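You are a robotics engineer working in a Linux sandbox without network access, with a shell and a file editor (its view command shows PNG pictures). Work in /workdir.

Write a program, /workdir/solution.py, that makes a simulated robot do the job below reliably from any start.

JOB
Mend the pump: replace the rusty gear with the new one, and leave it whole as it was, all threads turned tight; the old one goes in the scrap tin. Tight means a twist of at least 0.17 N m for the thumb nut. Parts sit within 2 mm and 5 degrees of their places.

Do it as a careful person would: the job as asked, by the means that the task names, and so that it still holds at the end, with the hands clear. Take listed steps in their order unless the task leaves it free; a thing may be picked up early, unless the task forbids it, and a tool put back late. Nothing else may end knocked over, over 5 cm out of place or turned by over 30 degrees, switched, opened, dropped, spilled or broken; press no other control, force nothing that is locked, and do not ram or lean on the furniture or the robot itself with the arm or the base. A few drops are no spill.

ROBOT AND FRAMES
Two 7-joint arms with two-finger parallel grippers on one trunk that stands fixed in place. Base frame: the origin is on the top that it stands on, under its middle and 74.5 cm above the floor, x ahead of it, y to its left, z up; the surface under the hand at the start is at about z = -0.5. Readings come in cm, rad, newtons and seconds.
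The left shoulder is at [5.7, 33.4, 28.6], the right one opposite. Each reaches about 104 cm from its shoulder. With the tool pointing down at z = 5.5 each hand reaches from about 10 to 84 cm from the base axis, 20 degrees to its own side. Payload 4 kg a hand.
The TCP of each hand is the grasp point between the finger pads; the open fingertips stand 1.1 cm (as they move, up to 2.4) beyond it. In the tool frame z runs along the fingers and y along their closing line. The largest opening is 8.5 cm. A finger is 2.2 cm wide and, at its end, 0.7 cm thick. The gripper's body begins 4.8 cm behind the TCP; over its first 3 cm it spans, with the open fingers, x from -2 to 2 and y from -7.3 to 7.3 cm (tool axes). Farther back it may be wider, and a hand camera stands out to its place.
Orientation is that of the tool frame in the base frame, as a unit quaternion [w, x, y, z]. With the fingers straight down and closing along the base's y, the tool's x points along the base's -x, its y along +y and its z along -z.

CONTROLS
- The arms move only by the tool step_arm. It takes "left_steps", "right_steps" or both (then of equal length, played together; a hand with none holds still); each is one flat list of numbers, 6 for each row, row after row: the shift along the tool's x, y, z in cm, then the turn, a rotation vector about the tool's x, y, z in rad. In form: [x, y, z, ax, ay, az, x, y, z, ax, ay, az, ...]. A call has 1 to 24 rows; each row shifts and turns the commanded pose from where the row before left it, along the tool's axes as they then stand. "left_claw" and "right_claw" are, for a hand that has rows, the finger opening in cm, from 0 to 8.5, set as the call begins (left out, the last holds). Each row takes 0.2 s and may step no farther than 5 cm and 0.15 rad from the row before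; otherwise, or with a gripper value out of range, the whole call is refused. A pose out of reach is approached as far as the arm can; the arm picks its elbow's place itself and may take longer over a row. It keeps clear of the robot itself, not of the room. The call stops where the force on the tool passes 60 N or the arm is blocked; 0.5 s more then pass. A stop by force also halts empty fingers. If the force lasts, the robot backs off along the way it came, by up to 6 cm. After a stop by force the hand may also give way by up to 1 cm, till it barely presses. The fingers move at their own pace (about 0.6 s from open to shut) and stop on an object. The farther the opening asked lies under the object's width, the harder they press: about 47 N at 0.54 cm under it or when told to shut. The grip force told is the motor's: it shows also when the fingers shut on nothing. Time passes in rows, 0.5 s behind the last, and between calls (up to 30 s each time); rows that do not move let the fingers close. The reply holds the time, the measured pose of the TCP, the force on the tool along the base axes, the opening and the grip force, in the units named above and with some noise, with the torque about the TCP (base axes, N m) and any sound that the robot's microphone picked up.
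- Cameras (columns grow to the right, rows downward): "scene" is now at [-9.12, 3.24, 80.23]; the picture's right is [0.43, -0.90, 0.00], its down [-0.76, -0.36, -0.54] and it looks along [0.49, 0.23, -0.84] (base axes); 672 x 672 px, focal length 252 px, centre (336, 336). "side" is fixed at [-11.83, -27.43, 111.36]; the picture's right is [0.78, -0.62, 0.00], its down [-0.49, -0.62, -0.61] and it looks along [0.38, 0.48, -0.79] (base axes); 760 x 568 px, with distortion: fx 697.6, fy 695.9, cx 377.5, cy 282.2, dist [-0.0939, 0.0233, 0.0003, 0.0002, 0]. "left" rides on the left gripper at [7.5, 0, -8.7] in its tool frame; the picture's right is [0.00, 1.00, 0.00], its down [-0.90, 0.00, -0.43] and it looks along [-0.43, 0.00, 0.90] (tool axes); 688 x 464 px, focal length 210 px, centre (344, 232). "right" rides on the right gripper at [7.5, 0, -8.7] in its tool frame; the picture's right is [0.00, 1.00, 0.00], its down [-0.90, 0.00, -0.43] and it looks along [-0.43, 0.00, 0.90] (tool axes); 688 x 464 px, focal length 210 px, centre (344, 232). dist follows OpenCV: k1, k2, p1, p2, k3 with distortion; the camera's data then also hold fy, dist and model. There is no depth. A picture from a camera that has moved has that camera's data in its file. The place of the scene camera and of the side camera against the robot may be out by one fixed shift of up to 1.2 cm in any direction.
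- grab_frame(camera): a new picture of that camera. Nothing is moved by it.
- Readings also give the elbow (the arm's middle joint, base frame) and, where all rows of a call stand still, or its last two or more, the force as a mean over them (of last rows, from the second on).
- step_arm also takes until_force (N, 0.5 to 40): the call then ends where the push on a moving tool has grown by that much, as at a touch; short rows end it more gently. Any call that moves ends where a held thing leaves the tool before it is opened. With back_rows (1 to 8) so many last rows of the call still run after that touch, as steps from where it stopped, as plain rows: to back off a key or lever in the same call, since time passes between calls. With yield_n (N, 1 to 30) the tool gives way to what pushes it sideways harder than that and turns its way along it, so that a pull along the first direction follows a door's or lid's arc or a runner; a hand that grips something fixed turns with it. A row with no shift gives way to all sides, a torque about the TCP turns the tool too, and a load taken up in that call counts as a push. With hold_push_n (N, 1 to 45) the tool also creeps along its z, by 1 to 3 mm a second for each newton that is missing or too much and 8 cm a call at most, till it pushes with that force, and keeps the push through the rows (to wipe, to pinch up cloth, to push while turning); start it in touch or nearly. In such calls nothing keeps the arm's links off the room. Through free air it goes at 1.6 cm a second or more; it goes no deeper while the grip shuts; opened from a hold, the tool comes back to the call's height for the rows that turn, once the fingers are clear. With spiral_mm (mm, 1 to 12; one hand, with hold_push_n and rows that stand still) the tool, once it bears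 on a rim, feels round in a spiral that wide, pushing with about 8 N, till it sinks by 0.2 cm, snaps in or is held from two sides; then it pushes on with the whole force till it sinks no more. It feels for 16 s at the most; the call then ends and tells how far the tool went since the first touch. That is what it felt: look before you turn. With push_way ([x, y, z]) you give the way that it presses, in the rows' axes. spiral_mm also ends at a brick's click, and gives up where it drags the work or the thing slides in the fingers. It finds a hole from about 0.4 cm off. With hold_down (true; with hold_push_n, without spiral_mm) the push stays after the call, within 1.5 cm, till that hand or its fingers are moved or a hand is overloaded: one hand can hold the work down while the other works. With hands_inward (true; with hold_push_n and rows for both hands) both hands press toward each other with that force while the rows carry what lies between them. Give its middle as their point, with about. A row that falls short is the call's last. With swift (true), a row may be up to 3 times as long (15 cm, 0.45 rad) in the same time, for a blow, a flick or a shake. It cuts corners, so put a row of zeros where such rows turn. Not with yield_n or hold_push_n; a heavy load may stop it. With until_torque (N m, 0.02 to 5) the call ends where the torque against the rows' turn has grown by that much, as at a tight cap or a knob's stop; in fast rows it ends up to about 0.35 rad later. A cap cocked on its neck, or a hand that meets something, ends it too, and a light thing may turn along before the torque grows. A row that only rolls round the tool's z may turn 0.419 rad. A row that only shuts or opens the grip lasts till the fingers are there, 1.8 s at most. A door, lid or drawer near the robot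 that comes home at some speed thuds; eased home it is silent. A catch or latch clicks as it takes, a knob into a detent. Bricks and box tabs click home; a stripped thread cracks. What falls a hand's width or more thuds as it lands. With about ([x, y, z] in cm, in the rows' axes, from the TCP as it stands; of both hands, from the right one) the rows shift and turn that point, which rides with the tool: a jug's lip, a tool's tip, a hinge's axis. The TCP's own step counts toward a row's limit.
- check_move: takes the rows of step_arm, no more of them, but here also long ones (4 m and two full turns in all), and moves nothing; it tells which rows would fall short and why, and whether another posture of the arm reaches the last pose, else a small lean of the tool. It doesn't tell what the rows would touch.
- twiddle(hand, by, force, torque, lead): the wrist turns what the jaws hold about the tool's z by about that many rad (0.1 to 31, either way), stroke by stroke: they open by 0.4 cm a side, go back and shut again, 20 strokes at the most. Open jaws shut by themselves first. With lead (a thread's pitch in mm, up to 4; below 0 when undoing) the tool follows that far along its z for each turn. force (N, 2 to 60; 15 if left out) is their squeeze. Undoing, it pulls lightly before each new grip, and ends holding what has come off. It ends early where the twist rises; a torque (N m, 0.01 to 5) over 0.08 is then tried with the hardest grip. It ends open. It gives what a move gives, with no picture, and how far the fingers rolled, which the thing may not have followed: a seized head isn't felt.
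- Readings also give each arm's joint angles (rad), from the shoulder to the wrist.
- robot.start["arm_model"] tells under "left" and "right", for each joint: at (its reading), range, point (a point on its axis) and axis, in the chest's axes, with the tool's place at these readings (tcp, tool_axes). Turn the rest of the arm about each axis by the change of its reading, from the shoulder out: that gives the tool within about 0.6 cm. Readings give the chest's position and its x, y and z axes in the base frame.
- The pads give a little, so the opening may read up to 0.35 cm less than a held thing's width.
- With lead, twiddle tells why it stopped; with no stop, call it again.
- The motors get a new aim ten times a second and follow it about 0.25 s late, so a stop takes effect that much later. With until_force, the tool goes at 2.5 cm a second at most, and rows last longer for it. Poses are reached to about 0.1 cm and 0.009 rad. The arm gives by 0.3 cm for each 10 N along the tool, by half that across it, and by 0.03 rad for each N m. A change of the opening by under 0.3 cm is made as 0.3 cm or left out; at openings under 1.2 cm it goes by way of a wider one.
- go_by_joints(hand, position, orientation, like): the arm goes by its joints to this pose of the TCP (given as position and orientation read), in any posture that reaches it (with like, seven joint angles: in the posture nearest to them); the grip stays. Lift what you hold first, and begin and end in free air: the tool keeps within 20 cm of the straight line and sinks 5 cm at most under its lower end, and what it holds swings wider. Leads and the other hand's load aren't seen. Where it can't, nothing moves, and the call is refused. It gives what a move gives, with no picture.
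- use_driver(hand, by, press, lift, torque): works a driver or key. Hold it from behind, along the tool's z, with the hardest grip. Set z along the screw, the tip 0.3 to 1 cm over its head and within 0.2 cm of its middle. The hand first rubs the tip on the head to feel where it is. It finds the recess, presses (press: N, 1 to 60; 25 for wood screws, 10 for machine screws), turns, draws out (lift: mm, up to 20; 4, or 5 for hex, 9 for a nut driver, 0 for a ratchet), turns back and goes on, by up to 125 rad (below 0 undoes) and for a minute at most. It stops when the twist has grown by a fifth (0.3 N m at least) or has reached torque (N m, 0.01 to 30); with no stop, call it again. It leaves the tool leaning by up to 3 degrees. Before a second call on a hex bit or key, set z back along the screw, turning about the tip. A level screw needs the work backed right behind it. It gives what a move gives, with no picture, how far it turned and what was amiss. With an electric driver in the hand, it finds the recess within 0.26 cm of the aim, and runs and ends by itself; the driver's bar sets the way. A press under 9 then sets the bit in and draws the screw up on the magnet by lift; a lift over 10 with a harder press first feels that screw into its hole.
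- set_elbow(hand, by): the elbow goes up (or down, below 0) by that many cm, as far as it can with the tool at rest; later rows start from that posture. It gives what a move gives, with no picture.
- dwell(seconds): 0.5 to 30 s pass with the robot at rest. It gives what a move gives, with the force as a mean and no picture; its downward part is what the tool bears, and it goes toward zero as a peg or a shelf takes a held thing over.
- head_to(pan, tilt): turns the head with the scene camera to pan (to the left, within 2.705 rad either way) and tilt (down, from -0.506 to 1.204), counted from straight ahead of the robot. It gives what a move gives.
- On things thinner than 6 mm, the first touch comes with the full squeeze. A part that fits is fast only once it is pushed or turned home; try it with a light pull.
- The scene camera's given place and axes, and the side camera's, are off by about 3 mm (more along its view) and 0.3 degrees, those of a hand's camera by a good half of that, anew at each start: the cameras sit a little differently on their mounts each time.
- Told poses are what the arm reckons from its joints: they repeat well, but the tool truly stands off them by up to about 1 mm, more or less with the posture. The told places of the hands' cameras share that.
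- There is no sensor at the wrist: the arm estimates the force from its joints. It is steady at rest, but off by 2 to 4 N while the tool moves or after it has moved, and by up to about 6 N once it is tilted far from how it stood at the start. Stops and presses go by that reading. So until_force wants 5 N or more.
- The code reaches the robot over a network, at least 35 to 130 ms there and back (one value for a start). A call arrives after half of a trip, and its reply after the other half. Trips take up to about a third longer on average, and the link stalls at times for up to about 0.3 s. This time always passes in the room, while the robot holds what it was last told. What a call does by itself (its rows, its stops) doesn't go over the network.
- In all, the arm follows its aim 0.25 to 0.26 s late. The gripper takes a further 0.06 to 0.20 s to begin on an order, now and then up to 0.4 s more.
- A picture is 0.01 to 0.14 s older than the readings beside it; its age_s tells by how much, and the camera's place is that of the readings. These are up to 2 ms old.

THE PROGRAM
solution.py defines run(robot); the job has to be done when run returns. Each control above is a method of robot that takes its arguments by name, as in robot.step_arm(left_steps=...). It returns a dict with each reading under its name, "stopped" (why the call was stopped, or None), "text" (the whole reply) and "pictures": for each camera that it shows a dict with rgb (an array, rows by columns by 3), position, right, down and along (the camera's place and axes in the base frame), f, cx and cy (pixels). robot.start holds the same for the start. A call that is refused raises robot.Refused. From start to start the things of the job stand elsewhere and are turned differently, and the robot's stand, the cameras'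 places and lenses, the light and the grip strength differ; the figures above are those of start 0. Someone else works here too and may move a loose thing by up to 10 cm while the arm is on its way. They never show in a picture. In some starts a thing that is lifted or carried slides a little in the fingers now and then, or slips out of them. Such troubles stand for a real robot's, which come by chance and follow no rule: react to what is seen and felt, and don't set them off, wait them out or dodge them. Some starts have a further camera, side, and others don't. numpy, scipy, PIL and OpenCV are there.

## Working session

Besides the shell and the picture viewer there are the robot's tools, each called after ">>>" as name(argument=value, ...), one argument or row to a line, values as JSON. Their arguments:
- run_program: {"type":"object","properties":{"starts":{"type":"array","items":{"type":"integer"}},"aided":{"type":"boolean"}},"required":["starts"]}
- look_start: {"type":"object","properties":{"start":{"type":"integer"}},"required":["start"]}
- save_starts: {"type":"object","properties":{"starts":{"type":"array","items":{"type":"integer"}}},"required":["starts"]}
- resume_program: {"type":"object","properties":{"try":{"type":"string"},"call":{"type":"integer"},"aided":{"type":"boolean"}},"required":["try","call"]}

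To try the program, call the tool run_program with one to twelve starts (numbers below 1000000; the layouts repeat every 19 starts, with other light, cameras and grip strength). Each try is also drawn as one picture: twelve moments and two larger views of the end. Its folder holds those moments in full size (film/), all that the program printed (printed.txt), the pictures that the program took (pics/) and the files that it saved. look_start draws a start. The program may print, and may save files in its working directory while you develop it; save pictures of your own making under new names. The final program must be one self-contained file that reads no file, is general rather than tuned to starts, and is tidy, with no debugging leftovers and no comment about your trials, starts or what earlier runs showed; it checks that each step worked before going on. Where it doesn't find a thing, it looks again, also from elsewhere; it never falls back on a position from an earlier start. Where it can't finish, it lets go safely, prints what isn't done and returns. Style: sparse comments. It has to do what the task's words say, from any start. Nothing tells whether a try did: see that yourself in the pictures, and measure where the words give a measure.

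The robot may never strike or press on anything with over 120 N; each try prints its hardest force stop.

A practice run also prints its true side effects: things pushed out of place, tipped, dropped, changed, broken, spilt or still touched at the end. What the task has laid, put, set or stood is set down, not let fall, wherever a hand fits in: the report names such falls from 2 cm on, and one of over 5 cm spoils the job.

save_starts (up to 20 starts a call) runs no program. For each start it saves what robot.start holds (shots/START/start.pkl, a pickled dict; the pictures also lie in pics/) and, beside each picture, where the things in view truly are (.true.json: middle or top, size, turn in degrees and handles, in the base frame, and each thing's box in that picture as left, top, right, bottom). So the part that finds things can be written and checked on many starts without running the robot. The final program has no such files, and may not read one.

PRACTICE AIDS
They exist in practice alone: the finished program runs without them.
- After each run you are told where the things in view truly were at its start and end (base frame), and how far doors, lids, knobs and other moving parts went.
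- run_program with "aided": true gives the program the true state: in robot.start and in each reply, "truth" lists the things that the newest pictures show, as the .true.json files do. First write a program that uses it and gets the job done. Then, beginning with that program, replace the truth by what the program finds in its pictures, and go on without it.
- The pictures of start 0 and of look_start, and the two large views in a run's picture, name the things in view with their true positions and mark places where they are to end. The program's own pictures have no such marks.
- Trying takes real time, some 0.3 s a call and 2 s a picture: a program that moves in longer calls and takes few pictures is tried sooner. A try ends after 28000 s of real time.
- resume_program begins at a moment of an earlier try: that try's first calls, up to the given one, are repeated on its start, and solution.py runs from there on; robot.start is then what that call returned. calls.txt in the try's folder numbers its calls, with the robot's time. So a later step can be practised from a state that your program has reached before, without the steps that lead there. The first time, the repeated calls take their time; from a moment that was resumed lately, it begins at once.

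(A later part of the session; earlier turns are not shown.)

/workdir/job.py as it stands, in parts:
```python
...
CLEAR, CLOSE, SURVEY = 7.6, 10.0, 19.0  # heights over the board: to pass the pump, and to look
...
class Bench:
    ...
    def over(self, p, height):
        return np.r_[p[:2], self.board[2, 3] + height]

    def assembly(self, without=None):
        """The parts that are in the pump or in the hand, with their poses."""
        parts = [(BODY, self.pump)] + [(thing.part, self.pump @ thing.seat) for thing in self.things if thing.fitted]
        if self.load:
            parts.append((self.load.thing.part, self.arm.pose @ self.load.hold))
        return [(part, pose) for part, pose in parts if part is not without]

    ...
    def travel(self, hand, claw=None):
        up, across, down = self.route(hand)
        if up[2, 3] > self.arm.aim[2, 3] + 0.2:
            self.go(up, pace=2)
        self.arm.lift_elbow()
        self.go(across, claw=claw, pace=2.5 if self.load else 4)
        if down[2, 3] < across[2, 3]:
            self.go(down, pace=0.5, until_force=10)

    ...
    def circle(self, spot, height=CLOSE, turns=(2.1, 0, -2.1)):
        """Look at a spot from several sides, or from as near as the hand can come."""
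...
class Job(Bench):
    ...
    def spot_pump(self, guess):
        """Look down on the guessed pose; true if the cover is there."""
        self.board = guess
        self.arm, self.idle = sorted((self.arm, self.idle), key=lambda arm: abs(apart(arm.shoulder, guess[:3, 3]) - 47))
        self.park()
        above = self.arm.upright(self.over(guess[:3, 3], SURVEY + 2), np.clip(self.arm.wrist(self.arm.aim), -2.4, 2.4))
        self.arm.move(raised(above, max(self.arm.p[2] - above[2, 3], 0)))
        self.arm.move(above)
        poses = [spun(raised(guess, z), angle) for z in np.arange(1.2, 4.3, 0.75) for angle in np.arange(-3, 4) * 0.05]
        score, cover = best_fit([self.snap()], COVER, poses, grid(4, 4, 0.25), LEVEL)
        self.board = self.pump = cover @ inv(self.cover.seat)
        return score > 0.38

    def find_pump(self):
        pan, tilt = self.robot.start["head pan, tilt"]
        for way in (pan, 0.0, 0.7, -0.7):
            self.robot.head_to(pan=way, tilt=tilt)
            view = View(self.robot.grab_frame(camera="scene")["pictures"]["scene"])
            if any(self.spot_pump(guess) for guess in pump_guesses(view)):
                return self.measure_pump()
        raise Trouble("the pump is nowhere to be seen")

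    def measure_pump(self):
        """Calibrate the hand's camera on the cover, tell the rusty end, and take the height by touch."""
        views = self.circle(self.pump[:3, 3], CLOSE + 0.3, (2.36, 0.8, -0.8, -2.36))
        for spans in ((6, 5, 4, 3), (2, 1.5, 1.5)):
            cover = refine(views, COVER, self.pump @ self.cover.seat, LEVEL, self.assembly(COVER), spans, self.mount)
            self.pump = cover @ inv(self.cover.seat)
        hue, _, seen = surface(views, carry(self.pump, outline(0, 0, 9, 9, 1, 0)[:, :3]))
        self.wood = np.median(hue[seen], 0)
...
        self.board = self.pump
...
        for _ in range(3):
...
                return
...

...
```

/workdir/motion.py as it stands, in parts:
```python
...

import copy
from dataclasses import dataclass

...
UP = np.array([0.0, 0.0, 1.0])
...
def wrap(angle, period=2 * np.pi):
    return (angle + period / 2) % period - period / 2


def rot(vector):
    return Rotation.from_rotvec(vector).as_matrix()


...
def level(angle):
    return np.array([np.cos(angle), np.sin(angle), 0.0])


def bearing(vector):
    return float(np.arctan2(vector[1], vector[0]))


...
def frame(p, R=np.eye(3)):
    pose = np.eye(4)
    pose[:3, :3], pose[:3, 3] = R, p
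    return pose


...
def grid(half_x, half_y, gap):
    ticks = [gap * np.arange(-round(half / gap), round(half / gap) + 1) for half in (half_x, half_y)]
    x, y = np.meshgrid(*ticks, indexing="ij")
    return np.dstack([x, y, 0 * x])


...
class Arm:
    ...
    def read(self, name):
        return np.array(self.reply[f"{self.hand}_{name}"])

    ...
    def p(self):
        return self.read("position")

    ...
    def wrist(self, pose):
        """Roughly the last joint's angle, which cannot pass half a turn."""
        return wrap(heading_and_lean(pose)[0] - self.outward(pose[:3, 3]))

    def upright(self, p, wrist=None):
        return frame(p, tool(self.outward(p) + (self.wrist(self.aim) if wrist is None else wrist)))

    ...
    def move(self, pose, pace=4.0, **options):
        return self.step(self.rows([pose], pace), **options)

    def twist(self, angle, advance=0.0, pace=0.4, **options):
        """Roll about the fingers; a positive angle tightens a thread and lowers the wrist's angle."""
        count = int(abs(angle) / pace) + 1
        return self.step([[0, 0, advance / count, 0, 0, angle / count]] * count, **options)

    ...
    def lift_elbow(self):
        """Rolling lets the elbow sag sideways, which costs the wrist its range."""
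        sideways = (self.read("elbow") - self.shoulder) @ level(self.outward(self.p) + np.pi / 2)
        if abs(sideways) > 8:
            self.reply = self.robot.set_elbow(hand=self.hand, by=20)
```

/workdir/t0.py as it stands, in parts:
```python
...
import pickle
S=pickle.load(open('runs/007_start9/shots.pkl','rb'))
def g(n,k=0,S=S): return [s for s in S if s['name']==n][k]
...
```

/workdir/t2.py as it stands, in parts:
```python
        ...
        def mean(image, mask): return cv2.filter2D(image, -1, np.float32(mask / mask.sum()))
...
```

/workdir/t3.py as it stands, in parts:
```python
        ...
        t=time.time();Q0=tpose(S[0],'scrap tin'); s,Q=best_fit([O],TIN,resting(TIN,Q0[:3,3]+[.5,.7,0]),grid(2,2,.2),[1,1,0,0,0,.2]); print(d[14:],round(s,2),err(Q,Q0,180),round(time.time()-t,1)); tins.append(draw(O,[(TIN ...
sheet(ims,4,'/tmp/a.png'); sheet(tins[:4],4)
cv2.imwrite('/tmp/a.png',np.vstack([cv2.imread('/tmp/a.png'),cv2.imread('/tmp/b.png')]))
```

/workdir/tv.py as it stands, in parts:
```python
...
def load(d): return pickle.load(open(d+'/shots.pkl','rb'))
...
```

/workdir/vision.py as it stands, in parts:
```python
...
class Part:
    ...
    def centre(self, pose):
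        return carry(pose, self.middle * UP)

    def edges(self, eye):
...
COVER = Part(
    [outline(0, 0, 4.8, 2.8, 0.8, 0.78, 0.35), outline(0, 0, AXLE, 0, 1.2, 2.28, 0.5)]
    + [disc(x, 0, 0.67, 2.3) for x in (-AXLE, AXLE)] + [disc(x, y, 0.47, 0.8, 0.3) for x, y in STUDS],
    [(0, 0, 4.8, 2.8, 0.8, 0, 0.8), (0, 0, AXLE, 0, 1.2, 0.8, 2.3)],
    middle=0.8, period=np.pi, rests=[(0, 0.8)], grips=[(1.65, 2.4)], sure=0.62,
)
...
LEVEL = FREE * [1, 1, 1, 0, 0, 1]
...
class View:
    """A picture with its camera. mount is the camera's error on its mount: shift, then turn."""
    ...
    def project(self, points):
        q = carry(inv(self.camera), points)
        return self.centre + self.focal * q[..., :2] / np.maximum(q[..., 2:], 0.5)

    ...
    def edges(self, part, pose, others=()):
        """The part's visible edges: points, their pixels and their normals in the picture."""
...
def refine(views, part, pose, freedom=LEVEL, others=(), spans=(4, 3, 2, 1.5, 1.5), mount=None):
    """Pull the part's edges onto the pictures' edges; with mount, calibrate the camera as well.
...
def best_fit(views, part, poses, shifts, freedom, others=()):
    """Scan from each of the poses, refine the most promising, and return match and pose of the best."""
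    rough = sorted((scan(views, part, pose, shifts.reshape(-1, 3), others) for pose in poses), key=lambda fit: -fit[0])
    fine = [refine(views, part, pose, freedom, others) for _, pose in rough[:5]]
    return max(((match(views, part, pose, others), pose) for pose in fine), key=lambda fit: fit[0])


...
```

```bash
        shafts = [surface(views, carry(cover, disc(x, 0, 0.3, 2.0)[:, :3]))[0] for x in (-AXLE, AXLE)]
        if ((shafts[0] - shafts[1]) @ np.subtract(RUST, STEEL)).mean() > 0:
            self.pump = spun(self.pump, np.pi)
        self.board = self.pump
        boss = carry(self.pump, [1.2, 0, BOSS_TOP + fingertip(0)])
        hand = self.arm.upright(boss, wrap(bearing(self.pump[:3, 0]) - self.arm.outward(boss), np.pi))
        for _ in range(3):
            self.travel(raised(hand, 2), claw=0)
            error = self.lower(hand, 1.0)
            self.arm.move(raised(hand, 2.2))
            if abs(error) < 0.8:
                self.mount[:3] += error * views[0].told[2, :3]
                self.board = self.pump = raised(self.pump, error)
                self.kept_free = self.free_spot(COVER, boss)
                return
        raise Trouble("the cover is not where it is seen")

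    def track(self, views, reach=0.6):
        """Follow the pump, which has some play on the board; true if the views show it."""
        part, seat = (COVER, self.cover.seat) if self.cover.fitted else (BODY, np.eye(4))
        score, pose = best_fit(views, part, [self.pump @ seat], grid(reach, reach, 0.2), FLAT, self.assembly(part))
        if score > 0.5:
            self.pump = pose @ inv(seat)
        return score > 0.5

    def view_pump(self):
        for reach in (0.6, 11):
            views = self.circle(self.pump[:3, 3])
            if self.track(views, reach):
                return views
        raise Mishap("the pump is not to be seen")

    def rise(self, thing, views):
        """How far above its seat the views show the thing, or None if it is not on its axle."""
        part = SUNK_GEAR if thing.part is GEAR else thing.part
        poses = [spun(self.pump @ thing.seat, spin) for spin in part.spins]
        shifts = np.outer(np.arange(0, 1.3, 0.15), UP)
        score, pose = best_fit(views, part, poses, shifts, ON_AXLE, self.assembly(thing.part))
        offset = (inv(self.pump @ thing.seat) @ pose)[:3, 3]
        return offset[2] if score > 0.8 * part.sure and norm(offset[:2]) < 0.25 else None

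    def stroke(self, nut, height, way, **options):
        """Wind the open hand back, grip the nut at this height, and turn it: down for way 1, up for -1."""
        arm, p = self.arm, carry(self.pump @ nut.seat, (height + NUT.grips[0][0] + DEPTH) * UP)
        arm.claw(3.3)
        arm.lift_elbow()
        arm.aim = arm.pose
        arm.move(arm.upright(p))
        arm.twist(arm.wrist(arm.aim) - way * SWEEP)
        arm.settle(arm.upright(p))
        self.squeeze(nut, NUT.grips[0][1])
        return self.turn(way, **options)

    def turn(self, way, **options):
        """Turn the gripped nut as far as the wrist goes; returns its travel on the thread."""
        start = self.arm.wrist(self.arm.aim)
        angle = start + way * SWEEP
        self.arm.twist(angle, angle / (2 * np.pi) * PITCH, **options)
        return abs(start - self.arm.wrist(self.arm.aim)) / (2 * np.pi) * PITCH

    def threaded(self):
        """Whether the gripped nut withstands a light pull."""
        self.arm.rest(1)
        start, height = self.arm.aim, self.arm.p[2]
        self.arm.step(self.arm.rows([raised(start, 0.35)]) + [STILL] * 2)
        held = self.arm.p[2] - height < 0.2
        self.arm.move(start)
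        return held

    def unscrew(self, nut, height):
        top, (grip, width) = THREAD_TOP - NUT_SEAT, NUT.grips[0]
        hand = self.arm.upright(carry(self.pump @ nut.seat, (height + grip + DEPTH) * UP), -SWEEP + 0.3)
        self.travel(raised(hand, 2.5), claw=3.3)
        self.arm.settle(raised(hand, 2.5))
        self.go(hand, pace=0.5, until_force=8)
        for _ in range(14):
            height += self.stroke(nut, min(height, top - LEAD / 2), -1)
            if height > top and not self.threaded():
                return self.take_up(nut, width, frame((grip + DEPTH) * UP, tool(0)))
        self.arm.claw(3.3)
        raise Mishap("the nut does not come off")

    def take(self, thing):
        if thing.fitted:
            views = self.view_pump()
            height = 0 if thing is self.cover else self.rise(thing, views)
            if height is None:
                thing.fitted, thing.place = False, (self.pump @ thing.seat)[:3, 3]
            elif thing.part is NUT:
                return self.unscrew(thing, height)
            else:
                if thing.part is GEAR:
                    thing.seat = self.meshing(views)
                return self.pick(thing, raised(self.pump @ thing.seat, height))
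        pose = self.find(thing)
        if thing is self.cover and pose[:3, 0] @ self.pump[:3, 0] < 0:
            pose = spun(pose, np.pi)
        return self.pick(thing, pose)

    def meshing(self, views):
        """The seat of a gear whose teeth fall between the drive gear's."""
        poses = [spun(self.pump @ self.drive.seat, spin) for spin in np.arange(6) * TOOTH / 6]
        score, pose = best_fit(views, DRIVE_GEAR, poses, np.zeros(3), ON_AXLE * (FLAT > 0))
        if score > DRIVE_GEAR.sure:
            self.drive.seat = spun(frame(self.drive.seat[:3, 3]), bearing((inv(self.pump) @ pose)[:3, 0]))
        return spun(frame([AXLE, 0, GEAR_SEAT]), TOOTH / 2 - bearing(self.drive.seat[:3, 0]))

    def scrap(self, gear):
        tin = self.find(self.tin)
        spot = carry(tin, TIN_FLOOR * UP)
        ways = [(heading, slant) for heading in np.arange(24) * np.pi / 12 for slant in np.arange(0, 1.11, 0.1)]
        hands = [self.hand_over(spot, slanted(*way)) for way in ways]
        hand = self.choose(hands, [8 * abs(slant - self.load.skew) for _, slant in ways], self.load.width + PLAY)
        self.travel(raised(hand, 6))
        view = self.snap()
        others = self.assembly()[-1:]
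        if match([view], TIN, refine([view], TIN, tin, 0.3 * FLAT, others), others) < 0.4:
            raise Mishap("the tin is no longer where it was")
        if self.lower(hand, 1.2) > 1.4:
            raise Mishap("the gear does not reach the tin's floor")
        self.release()

    def hand_for(self, seat, wrist):
        """The hand's pose that puts the load on the seat, with the wrist as near that angle as may be."""
        target, part = self.pump @ seat, self.load.thing.part
        turn = wrap(wrist - self.arm.wrist(target @ inv(self.load.hold)))
        if part.period:
            turn -= wrap(turn, 2 * np.pi if part is COVER else part.period)
        return spun(target, turn) @ inv(self.load.hold)

    def insert(self, thing, seat, wrist, depth):
        """Slide the load down onto the seat; if it won't go, lay it down to be taken afresh."""
        for _ in range(2 if abs(self.load.skew) < 0.06 else 0):
            above = raised(self.hand_for(seat, wrist), depth + 1)
            self.travel(above)
            self.arm.settle(above)
            view = self.check_hold()
            if view is None or abs(self.load.skew) > 0.12:
                break
            if thing is not self.cover:
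                self.track([view], 0.2)
            hand = self.hand_for(seat, wrist)
            self.arm.settle(raised(hand, depth + 0.6))
            gap = self.lower(hand, depth + 0.4)
            if gap > 0.4:
                gap = self.coax(hand)
            if gap < 0.4:
                return
            self.go(raised(self.arm.aim, 1.5), pace=0.5)
        self.put_aside(thing)
        raise Mishap(f"the {thing.name} needs a fresh grip")

    def coax(self, hand):
        """Feel for the way in under a light push; returns how far above the pose the hand stays."""
        if self.load.thing.part is GEAR:
            self.arm.step([[0, 0, 0, 0, 0, 0.04 * way] for way in [1] * 3 + [-1] * 6 + [1] * 3], hold_push_n=4)
        if self.arm.p[2] - hand[2, 3] > 0.4:
            self.arm.step([STILL] * 2, hold_push_n=8, spiral_mm=3)
        self.check_load()
        self.arm.aim = self.arm.pose
        return self.arm.p[2] - hand[2, 3]

    def along_pump(self):
        return wrap(bearing(self.pump[:3, 0]) - self.arm.outward(self.pump[:3, 3]), np.pi)

    def fit_gear(self, gear):
        self.insert(gear, gear.seat, self.along_pump(), 2.8)
        self.release()
        gear.fitted, gear.place = True, None
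        height = self.rise(gear, self.view_pump())
        if height is None or height > 0.25:
            raise Mishap("the gear is not on its seat")

    def fit_cover(self, cover):
        self.insert(cover, cover.seat, 0, 3.5)
        self.release()
        views = self.circle(self.pump[:3, 3])
        pose = refine(views, COVER, self.pump @ cover.seat, FREE, self.assembly())
        corners = carry(inv(self.pump @ cover.seat) @ pose, [(x, y, 0) for x, y in STUDS])
        if match(views, COVER, pose, self.assembly()) < 0.55 or corners[:, 2].max() > 0.3:
            raise Mishap("the cover is not on its seat")
        cover.fitted, cover.place, self.kept_free = True, None, None
        self.track(views)

    def fit_nut(self, nut):
        height = THREAD_TOP - NUT_SEAT
        self.insert(nut, raised(nut.seat, height), SWEEP - 0.2, 1.0)
        self.load, nut.fitted = None, True
        for _ in range(4):
            height -= self.stroke(nut, height, 1)
            if height < THREAD_TOP - NUT_SEAT - 1.5 * LEAD and self.threaded():
                return self.tighten(nut, height)
        self.arm.claw(3.3)
        raise Mishap("the nut does not take the thread")

    def tighten(self, nut, height):
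        """Run the nut down and on till the fingers, at their hardest, slip on it: that is tight enough."""
        for _ in range(3):
            for _ in range(14):
                height -= self.stroke(nut, max(height, LEAD / 2), 1)
                if height < -PITCH:
                    break
            self.stroke(nut, 0, 1, pace=0.15, until_torque=0.2)
            resists = "torque" in (self.arm.reply["stopped"] or "")
            self.arm.claw(3.3)
            self.arm.aim = self.arm.pose
            height = self.rise(nut, self.view_pump())
            if height is None:
                break
            if resists and height < 0.15:
                return
        raise Mishap("the nut does not come tight")

    def bring(self, thing, finish):
        """Take the thing and hand it to finish, over again after a mishap."""
        for _ in range(8):
            try:
                if not self.load:
                    self.take(thing)
                elif finish == self.put_aside:
                    self.circle(self.arm.p, SURVEY)
                return finish(thing)
            except Mishap as mishap:
                print(f"Once more with the {thing.name}: {mishap}.")
        raise Trouble(f"too many mishaps with the {thing.name}")

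    def change_gear(self):
        self.new.seat = self.meshing(self.view_pump())
        self.bring(self.new, self.fit_gear)

    def withdraw(self):
        """Lay down what is still held, and take the hand away."""
        if self.load:
            try:
                self.put_aside(self.load.thing)
            except Trouble:
                self.arm.move(raised(self.arm.aim, -20), pace=0.4, until_force=6)
        self.arm.claw(min(self.arm.width + PLAY, 8.5))
        self.arm.move(raised(self.arm.aim, max(25 - self.arm.p[2], 0)))


def run(robot):
    job = Job(robot)
    steps = [("find the pump", job.find_pump, ())]
    steps += [(f"take off nut {n}", job.bring, (nut, job.put_aside)) for n, nut in enumerate(job.nuts, 1)]
    steps += [
        ("take off the cover", job.bring, (job.cover, job.put_aside)),
        ("put the rusty gear in the tin", job.bring, (job.old, job.scrap)),
        ("fit the new gear", job.change_gear, ()),
        ("refit the cover", job.bring, (job.cover, job.fit_cover)),
    ]
    steps += [(f"refit and tighten nut {n}", job.bring, (nut, job.fit_nut)) for n, nut in enumerate(job.nuts, 1)]
    for index, (_, action, arguments) in enumerate(steps):
        try:
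            action(*arguments)
        except (Trouble, robot.Refused) as trouble:
            print(f"Stopped: {trouble}. Not done: {', '.join(step[0] for step in steps[index:])}.")
            break
    else:
        print("The pump is mended.")
    job.withdraw()
E
cat > dev.py <<'E'


# ---- DEV ----
import pickle, time, sys, traceback
np.set_printoptions(precision=2, suppress=True, linewidth=220)
LOG = []
class Guard:
    def __init__(s, robot, calls=2500, secs=4500):
        s._r, s._n, s._t, s.count, s.t = robot, calls, time.time() + secs, 0, 0
        s.start, s.Refused, s.truth = robot.start, robot.Refused, robot.start.get('truth')
    def __getattr__(s, k):
        def f(**kw):
            s.count += 1
            if s.count > s._n or time.time() > s._t: raise SystemExit('guard')
            r = getattr(s._r, k)(**kw)
            s.t = r.get('t', s.t)
            if k == 'grab_frame': s.truth = r.get('truth'); s.pic = r['pictures'][kw['camera']]
            else:
                x = [l for l in r['text'].split('\n') if not l.startswith(('left_','right_','chest','head','t:', 'every row'))]
                x = ' | '.join(x).replace("the force on the tool changed by as much as was asked; the commanded pose now lies on the row's line, as far along as the tool got", 'touch')
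                if x: print('      !', s.count, k, x[:260])
            return r
        return f
SHOTS = []
def brief(x, job):
    if isinstance(x, np.ndarray) and x.shape == (4, 4):
        return f'<{x[:3,3]} yaw {np.degrees(bearing(x[:3,0])):.1f} tilt {np.degrees(np.arccos(np.clip(x[2,2],-1,1))):.1f}>'
    if isinstance(x, Thing): return x.name
    if isinstance(x, (list, tuple)): return '[' + ' '.join(brief(y, job) for y in x[:4]) + ']'
    if isinstance(x, (float, np.floating)): return f'{x:.2f}'
    if isinstance(x, (View, Part)): return type(x).__name__[0]
    if callable(x): return x.__name__
    if isinstance(x, np.ndarray) and x.size > 6: return '..'
    return str(x)
def trace(name, args=True, truth=False):
    f = getattr(Job, name)
    def g(self, *a, **k):
        if name == 'bring': print('==', brief(a, self))
        r = f(self, *a, **k)
        A = self.arm; x = ''
        if name in ('stroke', 'threaded', 'lower', 'coax'):
            x = f"z {A.p[2]-self.board[2,3]:.2f} F {A.read('force')} Tz {A.read('ft_torque')[2]} w {A.width} j {A.read('joint angles')[[2,4,6]]}"
        if name in ('check_hold', 'take_up') and self.load: x = f'hold {brief(self.load.hold, self)} look {brief(self.load.look, self)}'
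        if name in ('track', 'measure_pump', 'spot_pump'): x = brief(self.pump, self) + (str(self.mount) if name != 'track' else '')
        print(self.robot.count, f't{self.robot.t:.0f}', name, brief(a, self) if args else '', '->', brief(r, self), x)
        if truth and self.robot.truth:
            n = {'cover': 'pump cover'}.get(a[0].name, a[0].name) if a and isinstance(a[0], Thing) else 'pump body'
            print('        true', [(t['centre'], t['yaw'], t['tilt']) for t in self.robot.truth if t['name'] == n])
        sys.stdout.flush()
        return r
    g.__name__ = name
    setattr(Job, name, g)
for n in 'bring stroke threaded free_spot recognise check_hold meshing'.split(): trace(n)
for n in 'lower coax choose candidates track spot_pump'.split(): trace(n, False)
for n in 'rise find measure_pump take_up'.split(): trace(n, False, True)
_snap = Job.snap
def snap(self):
    v = _snap(self)
    p = dict(self.robot.pic); p['rgb'] = cv2.imencode('.jpg', p['rgb'], [cv2.IMWRITE_JPEG_QUALITY, 97, cv2.IMWRITE_JPEG_SAMPLING_FACTOR, 0x111111])[1]
    SHOTS.append(dict(p, call=self.robot.count, hand=v.hand, w=v.opening, truth=self.robot.truth, mount=self.mount, pump=self.pump, board=self.board, wood=self.wood, load=self.load and (self.load.thing.name, self.load.hold, self.load.look), by=[f.name for f in traceback.extract_stack() if f.name != 'g'][-4:-1]))
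    return v
Job.snap = snap
_run = run
def run(robot):
    out, t0 = sys.stdout, time.time()
    sys.stdout = open('log.txt', 'w')
    g = Guard(robot)
    try: globals().get('experiment', _run)(g)
    except BaseException: traceback.print_exc(file=sys.stdout)
    finally:
        sys.stdout.close(); sys.stdout = out
        pickle.dump(SHOTS, open('shots.pkl', 'wb'))
        L = open('log.txt').read().split('\n')
        print(g.count, 'calls', g.t, 's', round(time.time() - t0), 'real;', sum(l.startswith('Once') for l in L), 'mishaps;', L[-2][:150])
E
cat > build.sh <<'E'
#!/bin/bash
# build.sh [final|dev|EXP.py]
cd /workdir
case "$1" in
final) cat motion.py vision.py job.py > solution.py;;
dev) cat motion.py vision.py job.py dev.py > solution.py;;
*) cat motion.py vision.py job.py dev.py "$1" > solution.py;;
esac
python -c "import solution" && wc -l solution.py
E
chmod +x build.sh; ./build.sh dev; python -m pyflakes solution.py 2>&1 | head; df -h /workdir | tail -1; du -sh runs; sed -n 1,80p vision.py | grep -n "^def\|^class\|^#"; python --version
```

```text
1264 solution.py
python3.13: No module named pyflakes
/dev/vda        252G  2.5G   79G   4% /
812M	runs
3:# Shapes
6:def outline(x, y, half_x, half_y, radius, z, gap=0.25):
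15:def resample(loop, z, gap):
25:def hidden(points, eye, solids):
41:def fingertip(opening):
45:def gripper(opening):
53:def disc(x, y, radius, z, gap=0.2):
57:def ridges(foot, top):
61:def teeth(z, gap):
67:class Part:
Python 3.13.15
```

```bash
cd /workdir && sed -i 's/calls=2500, secs=4500/calls=170, secs=600/' solution.py
```

```text
(no output)
```

>>> run_program(
  starts=[29,5],
  aided=true,
)

```text
start 29: the program ran to its end; ended at 34 s after 33 calls; force stops 0; side effects: none; picture: runs/011_start29/film.png
truly, at the start (base frame, cm): drive gear middle [46.6, 15.2, 4.5], turned -150.0 degrees; new gear middle [32.1, -0.5, 3.2], turned 64.0 degrees; pump cover middle [45.0, 14.3, 5.2], turned -150.0 degrees; thumb nut middle [47.6, 18.8, 6.1], turned -49.0 degrees; thumb nut middle [50.2, 14.4, 6.1], turned -150.0 degrees; thumb nut middle [39.8, 14.3, 6.1], turned -150.0 degrees; thumb nut middle [42.4, 9.8, 6.2], turned -106.0 degrees; rusty gear middle [43.5, 13.4, 3.7], turned -135.0 degrees; pump scrap top [66.0, 24.9, 1.3], turned -150.0 degrees; leaflet middle [57.3, -9.5, 12.6], turned -150.0 degrees; pump body middle [45.0, 14.3, 3.6], turned -150.0 degrees; pump board middle [45.3, 13.9, 0.7], turned -150.0 degrees; scrap tin middle [66.0, 24.9, 2.4], turned -150.0 degrees
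truly, at the end (base frame, cm): drive gear middle [46.6, 15.2, 4.5], turned -150.0 degrees; new gear middle [32.1, -0.5, 3.2], turned 64.0 degrees; pump cover middle [45.0, 14.3, 5.2], turned -150.0 degrees; thumb nut middle [47.6, 18.8, 6.1], turned -49.0 degrees; thumb nut middle [50.2, 14.4, 6.1], turned -150.0 degrees; thumb nut middle [39.8, 14.3, 6.1], turned -150.0 degrees; thumb nut middle [42.4, 9.8, 6.2], turned -106.0 degrees; rusty gear middle [43.5, 13.4, 3.7], turned -135.0 degrees; pump scrap top [66.0, 24.9, 1.3], turned -150.0 degrees; pump body middle [45.0, 14.3, 3.6], turned -150.0 degrees; pump board middle [45.3, 13.9, 0.7], turned -150.0 degrees; leaflet middle [57.3, -9.5, 12.6], turned -150.0 degrees; scrap tin middle [66.0, 24.9, 2.4], turned -150.0 degrees
33 calls 33.6 s 30 real; 0 mishaps;       ! 33 step_arm left hand out of reach, approached as far as the arm can: row 3 (row 3: joint 6, 7 at its end (1 is at the shoulder); short by 3.5

start 5: the program ran to its end; ended at 216 s after 170 calls; force stops 0; side effects: none; picture: runs/011_start5/film.png
truly, at the start (base frame, cm): drive gear middle [23.9, -8.5, 4.3], turned -82.0 degrees; new gear middle [23.8, -23.3, 3.0], turned -171.0 degrees; pump cover middle [24.1, -10.3, 5.0], turned -82.0 degrees; thumb nut middle [20.9, -6.2, 6.1], turned -98.0 degrees; thumb nut middle [26.1, -5.4, 6.0], turned -94.0 degrees; thumb nut middle [22.2, -15.1, 5.9], turned -82.0 degrees; thumb nut middle [27.3, -14.4, 5.9], turned -82.0 degrees; rusty gear middle [24.4, -12.0, 3.5], turned -67.0 degrees; pump scrap top [22.4, 13.2, 1.1], turned -82.0 degrees; leaflet middle [50.0, -6.0, 12.4], turned -83.0 degrees; scrap tin middle [22.4, 13.2, 2.2], turned -82.0 degrees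; pump body middle [24.1, -10.3, 3.4], turned -82.0 degrees; pump board middle [24.6, -10.2, 0.5], turned -82.0 degrees
truly, at the end (base frame, cm): drive gear middle [23.9, -8.5, 4.3], turned -82.0 degrees; new gear middle [23.8, -23.3, 3.0], turned -171.0 degrees; pump cover middle [24.1, -10.3, 5.0], turned -82.0 degrees; thumb nut middle [20.9, -6.2, 6.1], turned -98.0 degrees; thumb nut middle [26.1, -5.4, 6.0], turned -94.0 degrees; thumb nut middle [22.2, -15.1, 5.9], turned -82.0 degrees; thumb nut middle [27.3, -14.4, 5.9], turned -82.0 degrees; rusty gear middle [24.4, -12.0, 3.5], turned -67.0 degrees; pump scrap top [22.4, 13.2, 1.1], turned -82.0 degrees; pump body middle [24.1, -10.3, 3.4], turned -82.0 degrees; pump board middle [24.6, -10.2, 0.5], turned -82.0 degrees; leaflet middle [50.0, -6.0, 12.4], turned -83.0 degrees; scrap tin middle [22.4, 13.2, 2.2], turned -82.0 degrees
171 calls 216.2 s 197 real; 6 mishaps; SystemExit: guard
```

```bash
cd /workdir; cut -c1-260 runs/010_start29/log.txt
```

```text
cut: runs/010_start29/log.txt: No such file or directory
```

```bash
cd /workdir && cut -c1-250 runs/011_start29/log.txt; echo; cut -c1-220 runs/011_start5/log.txt | head -30; head -22 runs/011_start29/calls.txt | cut -c1-200
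```

```text
      ! 3 step_arm right joints allow a turn about the tool's z of: [6.283, -0.698]
      ! 4 step_arm right joints allow a turn about the tool's z of: [5.411, -0.524]
      ! 5 step_arm right joints allow a turn about the tool's z of: [5.411, -0.524]
      ! 6 step_arm left joints allow a turn about the tool's z of: [0.175, -6.283]
      ! 7 step_arm left joints allow a turn about the tool's z of: [0.349, -6.283]
      ! 8 step_arm left joints allow a turn about the tool's z of: [0.349, -6.283]
9 t10 spot_pump  -> True <[45.35 14.46  0.85] yaw 29.4 tilt 0.0>[0. 0. 0. 0. 0. 0.]
      ! 10 set_elbow left hand out of reach, approached as far as the arm can: row 1
      ! 11 step_arm left joints allow a turn about the tool's z of: [0.175, -6.283]
      ! 12 step_arm left joints allow a turn about the tool's z of: [0.175, -6.283]
      ! 14 set_elbow left hand out of reach, approached as far as the arm can: row 1
      ! 15 step_arm left hand out of reach, approached as far as the arm can: row 3 (row 3: joint 6, 7 at its end (1 is at the shoulder); short by 0.1 cm and 0.087 rad) | left joints allow a turn about the tool's z of: [0.0, -6.283]
      ! 16 step_arm left joints allow a turn about the tool's z of: [0.0, -6.283]
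      ! 17 step_arm left joints allow a turn about the tool's z of: [0.0, -6.283]
      ! 19 set_elbow left hand out of reach, approached as far as the arm can: row 1
      ! 20 step_arm left hand out of reach, approached as far as the arm can: row 1 (row 1: joint 6, 7 at its end (1 is at the shoulder); short by 0.3 cm and 0.14 rad) | left joints allow a turn about the tool's z of: [0.0, -6.283]
      ! 21 step_arm left joints allow a turn about the tool's z of: [0.0, -6.283]
      ! 22 step_arm left joints allow a turn about the tool's z of: [0.0, -6.283]
      ! 24 set_elbow left hand out of reach, approached as far as the arm can: row 1
      ! 25 step_arm left hand out of reach, approached as far as the arm can: row 1 (row 1: joint 6, 7 at its end (1 is at the shoulder); short by 0.2 cm and 0.14 rad) | left joints allow a turn about the tool's z of: [0.0, -6.283]
      ! 26 step_arm left joints allow a turn about the tool's z of: [0.0, -6.283]
      ! 27 step_arm left joints allow a turn about the tool's z of: [0.0, -6.283]
      ! 29 set_elbow left hand out of reach, approached as far as the arm can: row 1
      ! 30 step_arm left hand out of reach, approached as far as the arm can: row 1 (row 1: joint 6, 7 at its end (1 is at the shoulder); short by 0.2 cm and 0.122 rad) | left joints allow a turn about the tool's z of: [0.0, -6.283]
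      ! 31 step_arm left joints allow a turn about the tool's z of: [0.0, -6.283]
Stopped: out of reach. Not done: find the pump, take off nut 1, take off nut 2, take off nut 3, take off nut 4, take off the cover, put the rusty gear in the tin, fit the new gear, refit the cover, refit and tighten nut 1, refit and tighten nut 2, re
      ! 32 step_arm left joints allow a turn about the tool's z of: [0.0, -6.283]
      ! 33 step_arm left hand out of reach, approached as far as the arm can: row 3 (row 3: joint 6, 7 at its end (1 is at the shoulder); short by 3.5 cm and 0.0 rad) | left joints allow a turn about the tool's z of: [0.0, -6.283]

      ! 3 step_arm right joints allow a turn about the tool's z of: [6.109, -0.873]
      ! 4 step_arm right joints allow a turn about the tool's z of: [6.283, -1.047]
      ! 5 step_arm right joints allow a turn about the tool's z of: [6.283, -1.047]
      ! 6 step_arm right joints allow a turn about the tool's z of: [6.283, -1.047]
      ! 7 step_arm right joints allow a turn about the tool's z of: [6.109, -1.047]
      ! 8 step_arm right joints allow a turn about the tool's z of: [6.109, -1.047]
      ! 9 step_arm right joints allow a turn about the tool's z of: [6.109, -1.047]
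      ! 10 step_arm left joints allow a turn about the tool's z of: [1.571, -6.109]
      ! 11 step_arm left joints allow a turn about the tool's z of: [1.745, -6.109]
      ! 12 step_arm left joints allow a turn about the tool's z of: [1.745, -6.109]
13 t14 spot_pump  -> True <[ 23.74 -10.06   1.11] yaw 97.2 tilt 0.0>[0. 0. 0. 0. 0. 0.]
      ! 14 step_arm left joints allow a turn about the tool's z of: [1.571, -6.283]
      ! 15 step_arm left joints allow a turn about the tool's z of: [1.571, -6.283]
      ! 17 step_arm left joints allow a turn about the tool's z of: [3.142, -4.712]
      ! 18 step_arm left joints allow a turn about the tool's z of: [3.142, -4.712]
      ! 20 step_arm left joints allow a turn about the tool's z of: [4.887, -2.618]
      ! 21 step_arm left joints allow a turn about the tool's z of: [4.887, -2.618]
      ! 23 step_arm left joints allow a turn about the tool's z of: [6.283, -1.047]
      ! 24 step_arm left joints allow a turn about the tool's z of: [6.283, -1.047]
      ! 26 set_elbow left hand out of reach, approached as far as the arm can: row 1
      ! 27 step_arm left joints allow a turn about the tool's z of: [3.84, -4.014]
      ! 28 step_arm left joints allow a turn about the tool's z of: [3.84, -4.014]
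      ! 29 step_arm left joints allow a turn about the tool's z of: [3.84, -4.014] | stopped in row 16 (left hand): touch
29 t38 lower  -> -0.47 z 7.43 F [ 0.5 -0.6  2.1] Tz 0.29 w 0.0 j [-0.53  0.47 -0.15]
      ! 30 step_arm left joints allow a turn about the tool's z of: [3.665, -4.014]
30 t39 free_spot [P [ 23.97 -11.22   9.06]] -> [19.87  2.05  0.69] 
30 t39 measure_pump  -> None <[ 23.81 -10.03   0.69] yaw -82.2 tilt 0.0>[ 0.05 -0.21  0.41 -0.    0.    0.  ]
        true [([24.1, -10.3, 3.4], -82.0, 0)]
== [thumb nut put_aside]
      ! 31 set_elbow left hand out of reach, approached as far as the arm can: row 1
1 1.1 s head_to
2 1.2 s grab_frame
3 3.2 s step_arm
4 4.7 s step_arm
5 5.8 s step_arm
6 8.4 s step_arm
7 9.6 s step_arm
8 10.4 s step_arm
9 10.5 s grab_frame
10 12.1 s set_elbow
11 13.6 s step_arm
12 14.3 s step_arm
13 14.4 s grab_frame
14 15.8 s set_elbow
15 17.9 s step_arm
16 19.1 s step_arm
17 19.9 s step_arm
18 20.0 s grab_frame
19 20.9 s set_elbow
20 21.7 s step_arm
21 22.9 s step_arm
22 23.7 s step_arm
```

View /workdir/runs/011_start29/film.png

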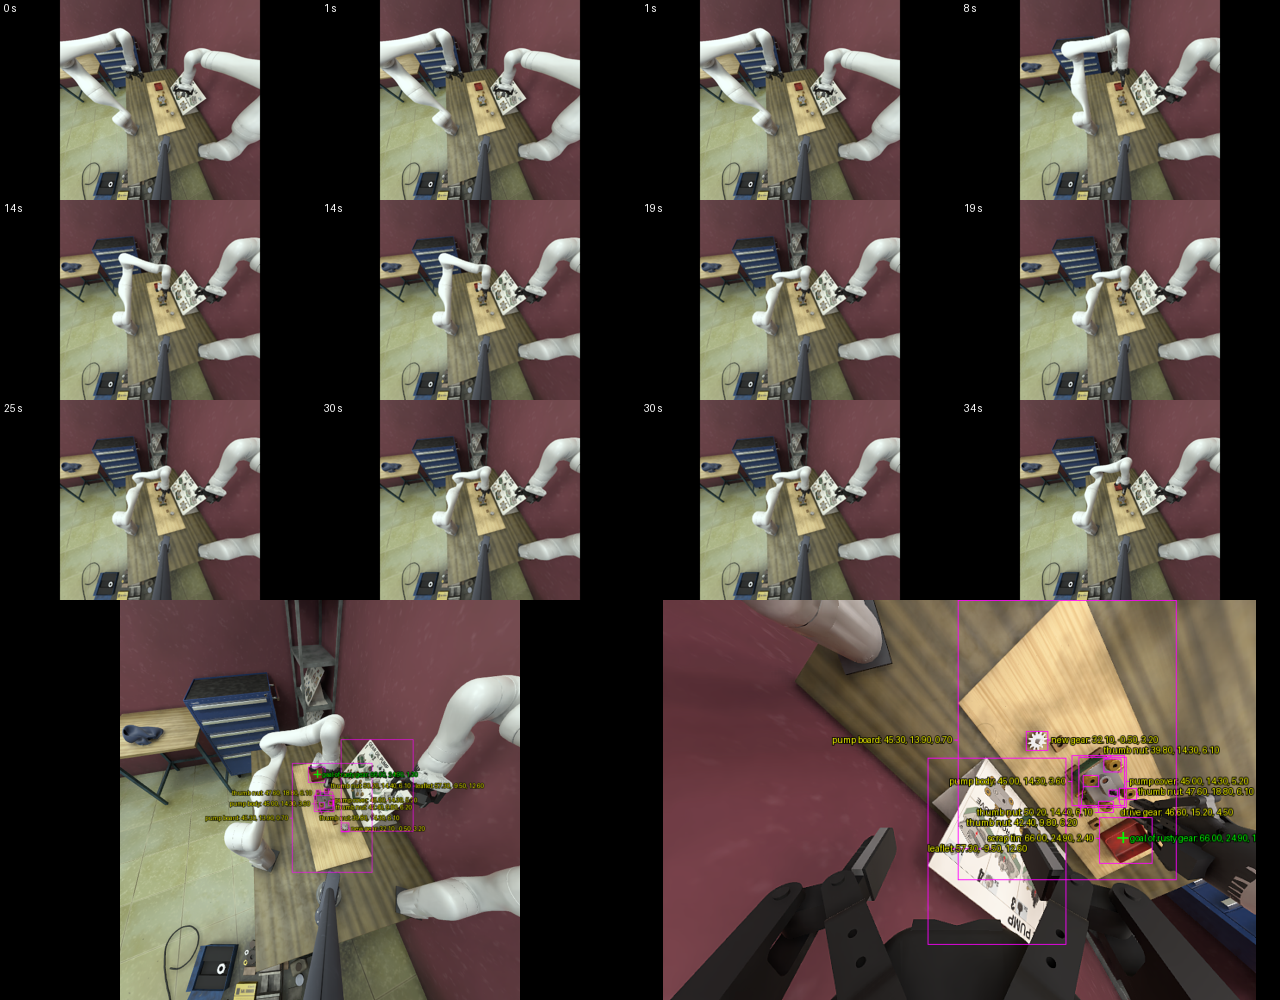

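```bash
cd /workdir && sed -i "s/'t:', 'every row'/'t:', 'every row', 'left joints', 'right joints'/" dev.py; sed 's/\(left\|right\) joints allow[^]]*]//' runs/011_start5/log.txt | grep -v 'step_arm $' | cut -c1-200 | sed -n 9,50p; python - <<'E'
import pickle,numpy as np
for n in range(19):
    s=pickle.load(open(f'shots/{n}/start.pkl','rb'))
    print(n,*[np.round(s[h+'_joint angles'],1).tolist()+np.round(s[h+'_position']).tolist() for h in('left','right')])
E
```

```text
      ! 31 set_elbow left hand out of reach, approached as far as the arm can: row 1
      ! 35 set_elbow left hand out of reach, approached as far as the arm can: row 1
41 t55 track  -> False <[ 23.81 -10.03   0.69] yaw -82.2 tilt 0.0>
      ! 42 set_elbow left hand out of reach, approached as far as the arm can: row 1
51 t68 track  -> False <[ 23.81 -10.03   0.69] yaw -82.2 tilt 0.0>
Once more with the thumb nut: the pump is not to be seen.
      ! 52 set_elbow left hand out of reach, approached as far as the arm can: row 1
61 t81 track  -> False <[ 23.81 -10.03   0.69] yaw -82.2 tilt 0.0>
      ! 62 set_elbow left hand out of reach, approached as far as the arm can: row 1
71 t93 track  -> False <[ 23.81 -10.03   0.69] yaw -82.2 tilt 0.0>
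Once more with the thumb nut: the pump is not to be seen.
      ! 72 set_elbow left hand out of reach, approached as far as the arm can: row 1
81 t105 track  -> False <[ 23.81 -10.03   0.69] yaw -82.2 tilt 0.0>
      ! 82 set_elbow left hand out of reach, approached as far as the arm can: row 1
91 t117 track  -> False <[ 23.81 -10.03   0.69] yaw -82.2 tilt 0.0>
Once more with the thumb nut: the pump is not to be seen.
      ! 92 set_elbow left hand out of reach, approached as far as the arm can: row 1
101 t130 track  -> False <[ 23.81 -10.03   0.69] yaw -82.2 tilt 0.0>
      ! 102 set_elbow left hand out of reach, approached as far as the arm can: row 1
111 t143 track  -> False <[ 23.81 -10.03   0.69] yaw -82.2 tilt 0.0>
Once more with the thumb nut: the pump is not to be seen.
      ! 112 set_elbow left hand out of reach, approached as far as the arm can: row 1
121 t156 track  -> False <[ 23.81 -10.03   0.69] yaw -82.2 tilt 0.0>
      ! 122 set_elbow left hand out of reach, approached as far as the arm can: row 1
131 t168 track  -> False <[ 23.81 -10.03   0.69] yaw -82.2 tilt 0.0>
Once more with the thumb nut: the pump is not to be seen.
      ! 132 set_elbow left hand out of reach, approached as far as the arm can: row 1
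141 t180 track  -> False <[ 23.81 -10.03   0.69] yaw -82.2 tilt 0.0>
      ! 142 set_elbow left hand out of reach, approached as far as the arm can: row 1
151 t192 track  -> False <[ 23.81 -10.03   0.69] yaw -82.2 tilt 0.0>
Once more with the thumb nut: the pump is not to be seen.
      ! 152 set_elbow left hand out of reach, approached as far as the arm can: row 1
161 t204 track  -> False <[ 23.81 -10.03   0.69] yaw -82.2 tilt 0.0>
      ! 162 set_elbow left hand out of reach, approached as far as the arm can: row 1
Traceback (most recent call last):
  File "solution.py", line 1258, in run
    try: globals().get('experiment', _run)(g)
         ~~~~~~~~~~~~~~~~~~~~~~~~~~~~~~~~~^^^
  File "solution.py", line 1184, in run
    action(*arguments)
    ~~~~~~^^^^^^^^^^^^
  File "solution.py", line 1229, in g
0 [-0.6, 0.4, 0.1, 1.4, -0.0, 1.4, -2.4, 41.0, 63.0, 30.0] [0.8, 0.7, 0.0, 1.0, -0.0, 1.4, 2.3, 45.0, 9.0, 26.0]
1 [0.4, 0.3, 1.0, 1.5, -0.2, 1.5, -2.6, 44.0, 45.0, 36.0] [0.8, 0.4, 0.0, 1.3, -0.0, 1.5, 2.3, 38.0, 2.0, 33.0]
2 [0.3, 0.3, 0.9, 1.7, -0.2, 1.2, -2.5, 42.0, 46.0, 27.0] [0.8, 0.4, 0.0, 1.5, -0.0, 1.3, 2.3, 38.0, 2.0, 27.0]
3 [-0.2, 0.4, 0.5, 1.5, -0.2, 1.3, -2.4, 46.0, 57.0, 26.0] [0.8, 0.4, -0.0, 1.4, 0.0, 1.3, 2.3, 38.0, 3.0, 27.0]
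4 [0.2, 0.6, -0.5, 1.0, 0.3, 1.5, 2.5, 54.0, 7.0, 31.0] [0.1, 0.5, 0.8, 1.5, -0.3, 1.3, -2.4, 49.0, -51.0, 27.0]
5 [0.4, 0.2, -0.3, 1.5, 0.1, 1.4, 2.4, 37.0, 8.0, 33.0] [-1.0, 0.7, -1.7, 1.7, 0.7, 1.5, 2.4, 42.0, -35.0, 28.0]
6 [0.1, 0.5, 0.8, 1.4, -0.4, 1.4, -2.4, 49.0, 54.0, 30.0] [0.7, 0.3, -0.1, 1.4, 0.0, 1.4, 2.4, 38.0, -2.0, 31.0]
7 [0.0, 0.3, -0.5, 1.6, 0.1, 1.4, 2.6, 43.0, 17.0, 32.0] [-0.4, 0.5, -0.9, 1.6, 0.4, 1.3, 2.6, 49.0, -24.0, 26.0]
8 [2.1, -0.5, 1.3, 1.8, 0.5, 1.5, 2.3, 37.0, 27.0, 32.0] [0.7, 0.3, -0.1, 1.4, 0.0, 1.4, 2.3, 38.0, -2.0, 32.0]
9 [-0.7, 0.4, -1.5, 1.6, 0.4, 1.5, 2.4, 40.0, 23.0, 33.0] [0.0, 0.2, -0.4, 1.5, 0.1, 1.5, 2.7, 42.0, -18.0, 36.0]
10 [0.4, 0.3, 1.0, 1.6, -0.2, 1.3, -2.6, 44.0, 45.0, 30.0] [0.4, 0.4, -0.2, 1.3, 0.1, 1.5, 2.5, 45.0, -8.0, 34.0]
11 [0.1, 0.0, 0.4, 1.6, -0.0, 1.5, -2.8, 38.0, 44.0, 37.0] [0.9, 0.5, 0.1, 1.3, -0.0, 1.4, 2.3, 37.0, 6.0, 29.0]
12 [0.0, 0.1, 0.6, 1.6, -0.1, 1.4, -2.6, 39.0, 49.0, 35.0] [0.8, 0.4, 0.0, 1.3, -0.0, 1.5, 2.3, 38.0, 1.0, 34.0]
13 [-0.2, 0.3, 0.6, 1.4, -0.2, 1.5, -2.4, 42.0, 58.0, 35.0] [0.9, 0.4, -0.0, 1.4, 0.0, 1.3, 2.3, 37.0, 3.0, 26.0]
14 [-0.0, 0.4, 0.7, 1.4, -0.2, 1.4, -2.5, 47.0, 52.0, 32.0] [0.8, 0.4, -0.0, 1.5, 0.0, 1.2, 2.3, 38.0, 1.0, 26.0]
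15 [0.5, 0.5, -0.2, 1.1, 0.1, 1.6, 2.4, 46.0, 4.0, 37.0] [0.6, 0.6, 1.2, 1.5, -0.5, 1.4, -2.5, 51.0, -38.0, 26.0]
16 [0.3, 0.5, -0.5, 1.2, 0.2, 1.6, 2.4, 46.0, 6.0, 36.0] [0.6, 0.5, 1.3, 1.4, -0.5, 1.6, -2.5, 49.0, -40.0, 34.0]
17 [0.7, 0.4, 1.2, 1.5, -0.4, 1.4, -2.6, 48.0, 37.0, 31.0] [0.6, 0.3, -0.1, 1.5, 0.0, 1.3, 2.4, 37.0, -4.0, 29.0]
18 [-0.4, 0.4, 0.4, 1.3, -0.2, 1.4, -2.3, 44.0, 63.0, 30.0] [0.8, 0.4, 0.0, 1.4, -0.0, 1.4, 2.3, 37.0, 3.0, 30.0]
```

```bash
cd /workdir && cat > ed.py <<'E'
def sub(f, a, b):
    s = open('/workdir/' + f).read()
    assert s.count(a) == 1, (s.count(a), a)
    open('/workdir/' + f, 'w').write(s.replace(a, b))
def fn(f, name, text, indent='    '):
    """replace a whole function/method"""
    import re
    s = open('/workdir/' + f).read()
    a = s.index(f'\n{indent}def {name}(') + 1
    m = re.search(r'\n\n(?=%s[^ \n]|\n?[^ \n])' % indent, s[a:])
    b = a + m.start() + 1 if m else len(s)
    text = text.strip('\n')
    open('/workdir/' + f, 'w').write(s[:a] + text + '\n' + s[b:] if text else s[:a - 1] + s[b:])
E
python - <<'E'
from ed import *
fn('motion.py','lift_elbow','''
    def unwind(self):
        """Roll the wrist away from the ends of its range."""
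        angle = self.read("joint angles")[6]
        self.twist(angle - np.clip(angle, -1, 1))

    def straighten(self):
        """In free air: bring back an elbow that has sagged sideways, which costs the wrist its range."""
        outward, joints = self.outward(self.p), self.read("joint angles")
        if abs((self.read("elbow") - self.shoulder) @ level(outward + np.pi / 2)) > 6:
            like = [outward, abs(joints[1]), 0, joints[3], 0, joints[5], self.wrist(self.pose)]
            with contextlib.suppress(self.robot.Refused):
                self.reply = self.robot.go_by_joints(
                    hand=self.hand, position=self.p.tolist(), orientation=self.read("orientation").tolist(), like=like
                )
                self.aim = self.pose
''')
sub('motion.py','import copy\n','import contextlib\nimport copy\n')
sub('motion.py','self.wrist(self.pose)]\n','self.wrist(self.pose)]).tolist()\n')
sub('motion.py','like = [outward','like = np.array([outward')
sub('job.py','        self.arm.lift_elbow()\n','        self.arm.straighten()\n')
sub('job.py','        arm.lift_elbow()\n','')
sub('job.py','''        pan, tilt = self''','''        self.arm.unwind()
        self.idle.unwind()
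        pan, tilt = self''')
sub('job.py',"self.arm.upright(self.over(guess[:3, 3], SURVEY + 2), np.clip(self.arm.wrist(self.arm.aim), -2.4, 2.4))","self.arm.upright(self.over(guess[:3, 3], SURVEY + 2))")
sub('job.py',"        self.arm.move(above)\n","        self.arm.move(above)\n        self.arm.straighten()\n")
sub('job.py','''        for spans in ((6, 5, 4, 3), (2, 1.5, 1.5)):
            cover = refine(views, COVER, self.pump @ self.cover.seat, LEVEL, self.assembly(COVER), spans, self.mount)
            self.pump = cover @ inv(self.cover.seat)
''','''        covers = [best_fit([view], COVER, [self.pump @ self.cover.seat], grid(1.6, 1.6, 0.1), LEVEL)[1] for view in views]
        cover = frame(np.mean(covers, 0)[:3, 3], covers[0][:3, :3])
        self.mount[:3] = np.mean([(cover - one)[:3, 3] @ view.told[:3, :3] for one, view in zip(covers, views)], 0)
        cover = refine(views, COVER, cover, LEVEL, self.assembly(COVER), mount=self.mount)
        self.pump = cover @ inv(self.cover.seat)
''')
E
cat > tv.py <<'E'
exec(open('motion.py').read()+open('vision.py').read()+open('job.py').read())
import pickle,glob,time,sys
np.set_printoptions(precision=2,suppress=True,linewidth=200)
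def load(d):
    S=pickle.load(open(glob.glob('runs/'+d)[0]+'/shots.pkl','rb'))
    for s in S:
        if 'p' in s: s['hand']=frame(s['p'],s['R'])
    return S
def pic(s): return s['rgb'] if s['rgb'].ndim==3 else cv2.imdecode(s['rgb'],1)
def mk(s,m=None): return View(dict(s,rgb=pic(s)),s['mount'] if m is None else m,s['hand'],s['w'])
def tpose(s,name,k=0):
    t=[t for t in s['truth'] if t['name']==name][k]
    return frame([*t['centre'][:2],t['centre'][2]-t['size'][2]/2],rot(UP*np.radians(t['yaw'])))
def draw(v,items,half=90,k=2.6,others=()):
    c=v.project(items[0][0].centre(items[0][1]))
    M=np.array([[k,0,k*(half-c[0])],[0,k,k*(half-c[1])]])
    im=cv2.warpAffine(np.uint8(v.rgb),M,(int(2*half*k),)*2,flags=cv2.INTER_CUBIC)
    for part,pose in items:
        for u in v.edges(part,pose,others)[1]:
            cv2.circle(im,tuple(np.int32((M@np.r_[u,1])*16)),12,(0,255,0),-1,cv2.LINE_AA,4)
    return im
def sheet(c,n=3,f='/tmp/a.png'):
    c=c+[c[0]*0]*(-len(c)%n)
    cv2.imwrite(f,np.vstack([np.hstack(c[i:i+n]) for i in range(0,len(c),n)])[:,:,::-1])
def err(T,T0,per=360): return np.r_[T[:3,3]-T0[:3,3],wrap(np.degrees(bearing(T[:3,0])-bearing(T0[:3,0])),per)]
def tl(P): return round(np.degrees(np.arccos(np.clip(P[2,2],-1,1))),1)
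if sys.argv[0]=='tv.py':   # tv.py RUN FROMCALL TOCALL
    S=[s for s in load(sys.argv[1]) if int(sys.argv[2])<=s['call']<=int(sys.argv[3])][:12]
    sheet([cv2.putText(cv2.resize(pic(s),(516,348),interpolation=cv2.INTER_AREA),f"{s['call']} {' '.join(s['by'][1:])}",(5,340),0,.6,(255,255,0),2) for s in S],3)
E
./build.sh dev; sed -i 's/calls=2500, secs=4500/calls=190, secs=600/' solution.py
```

```text
1279 solution.py
```

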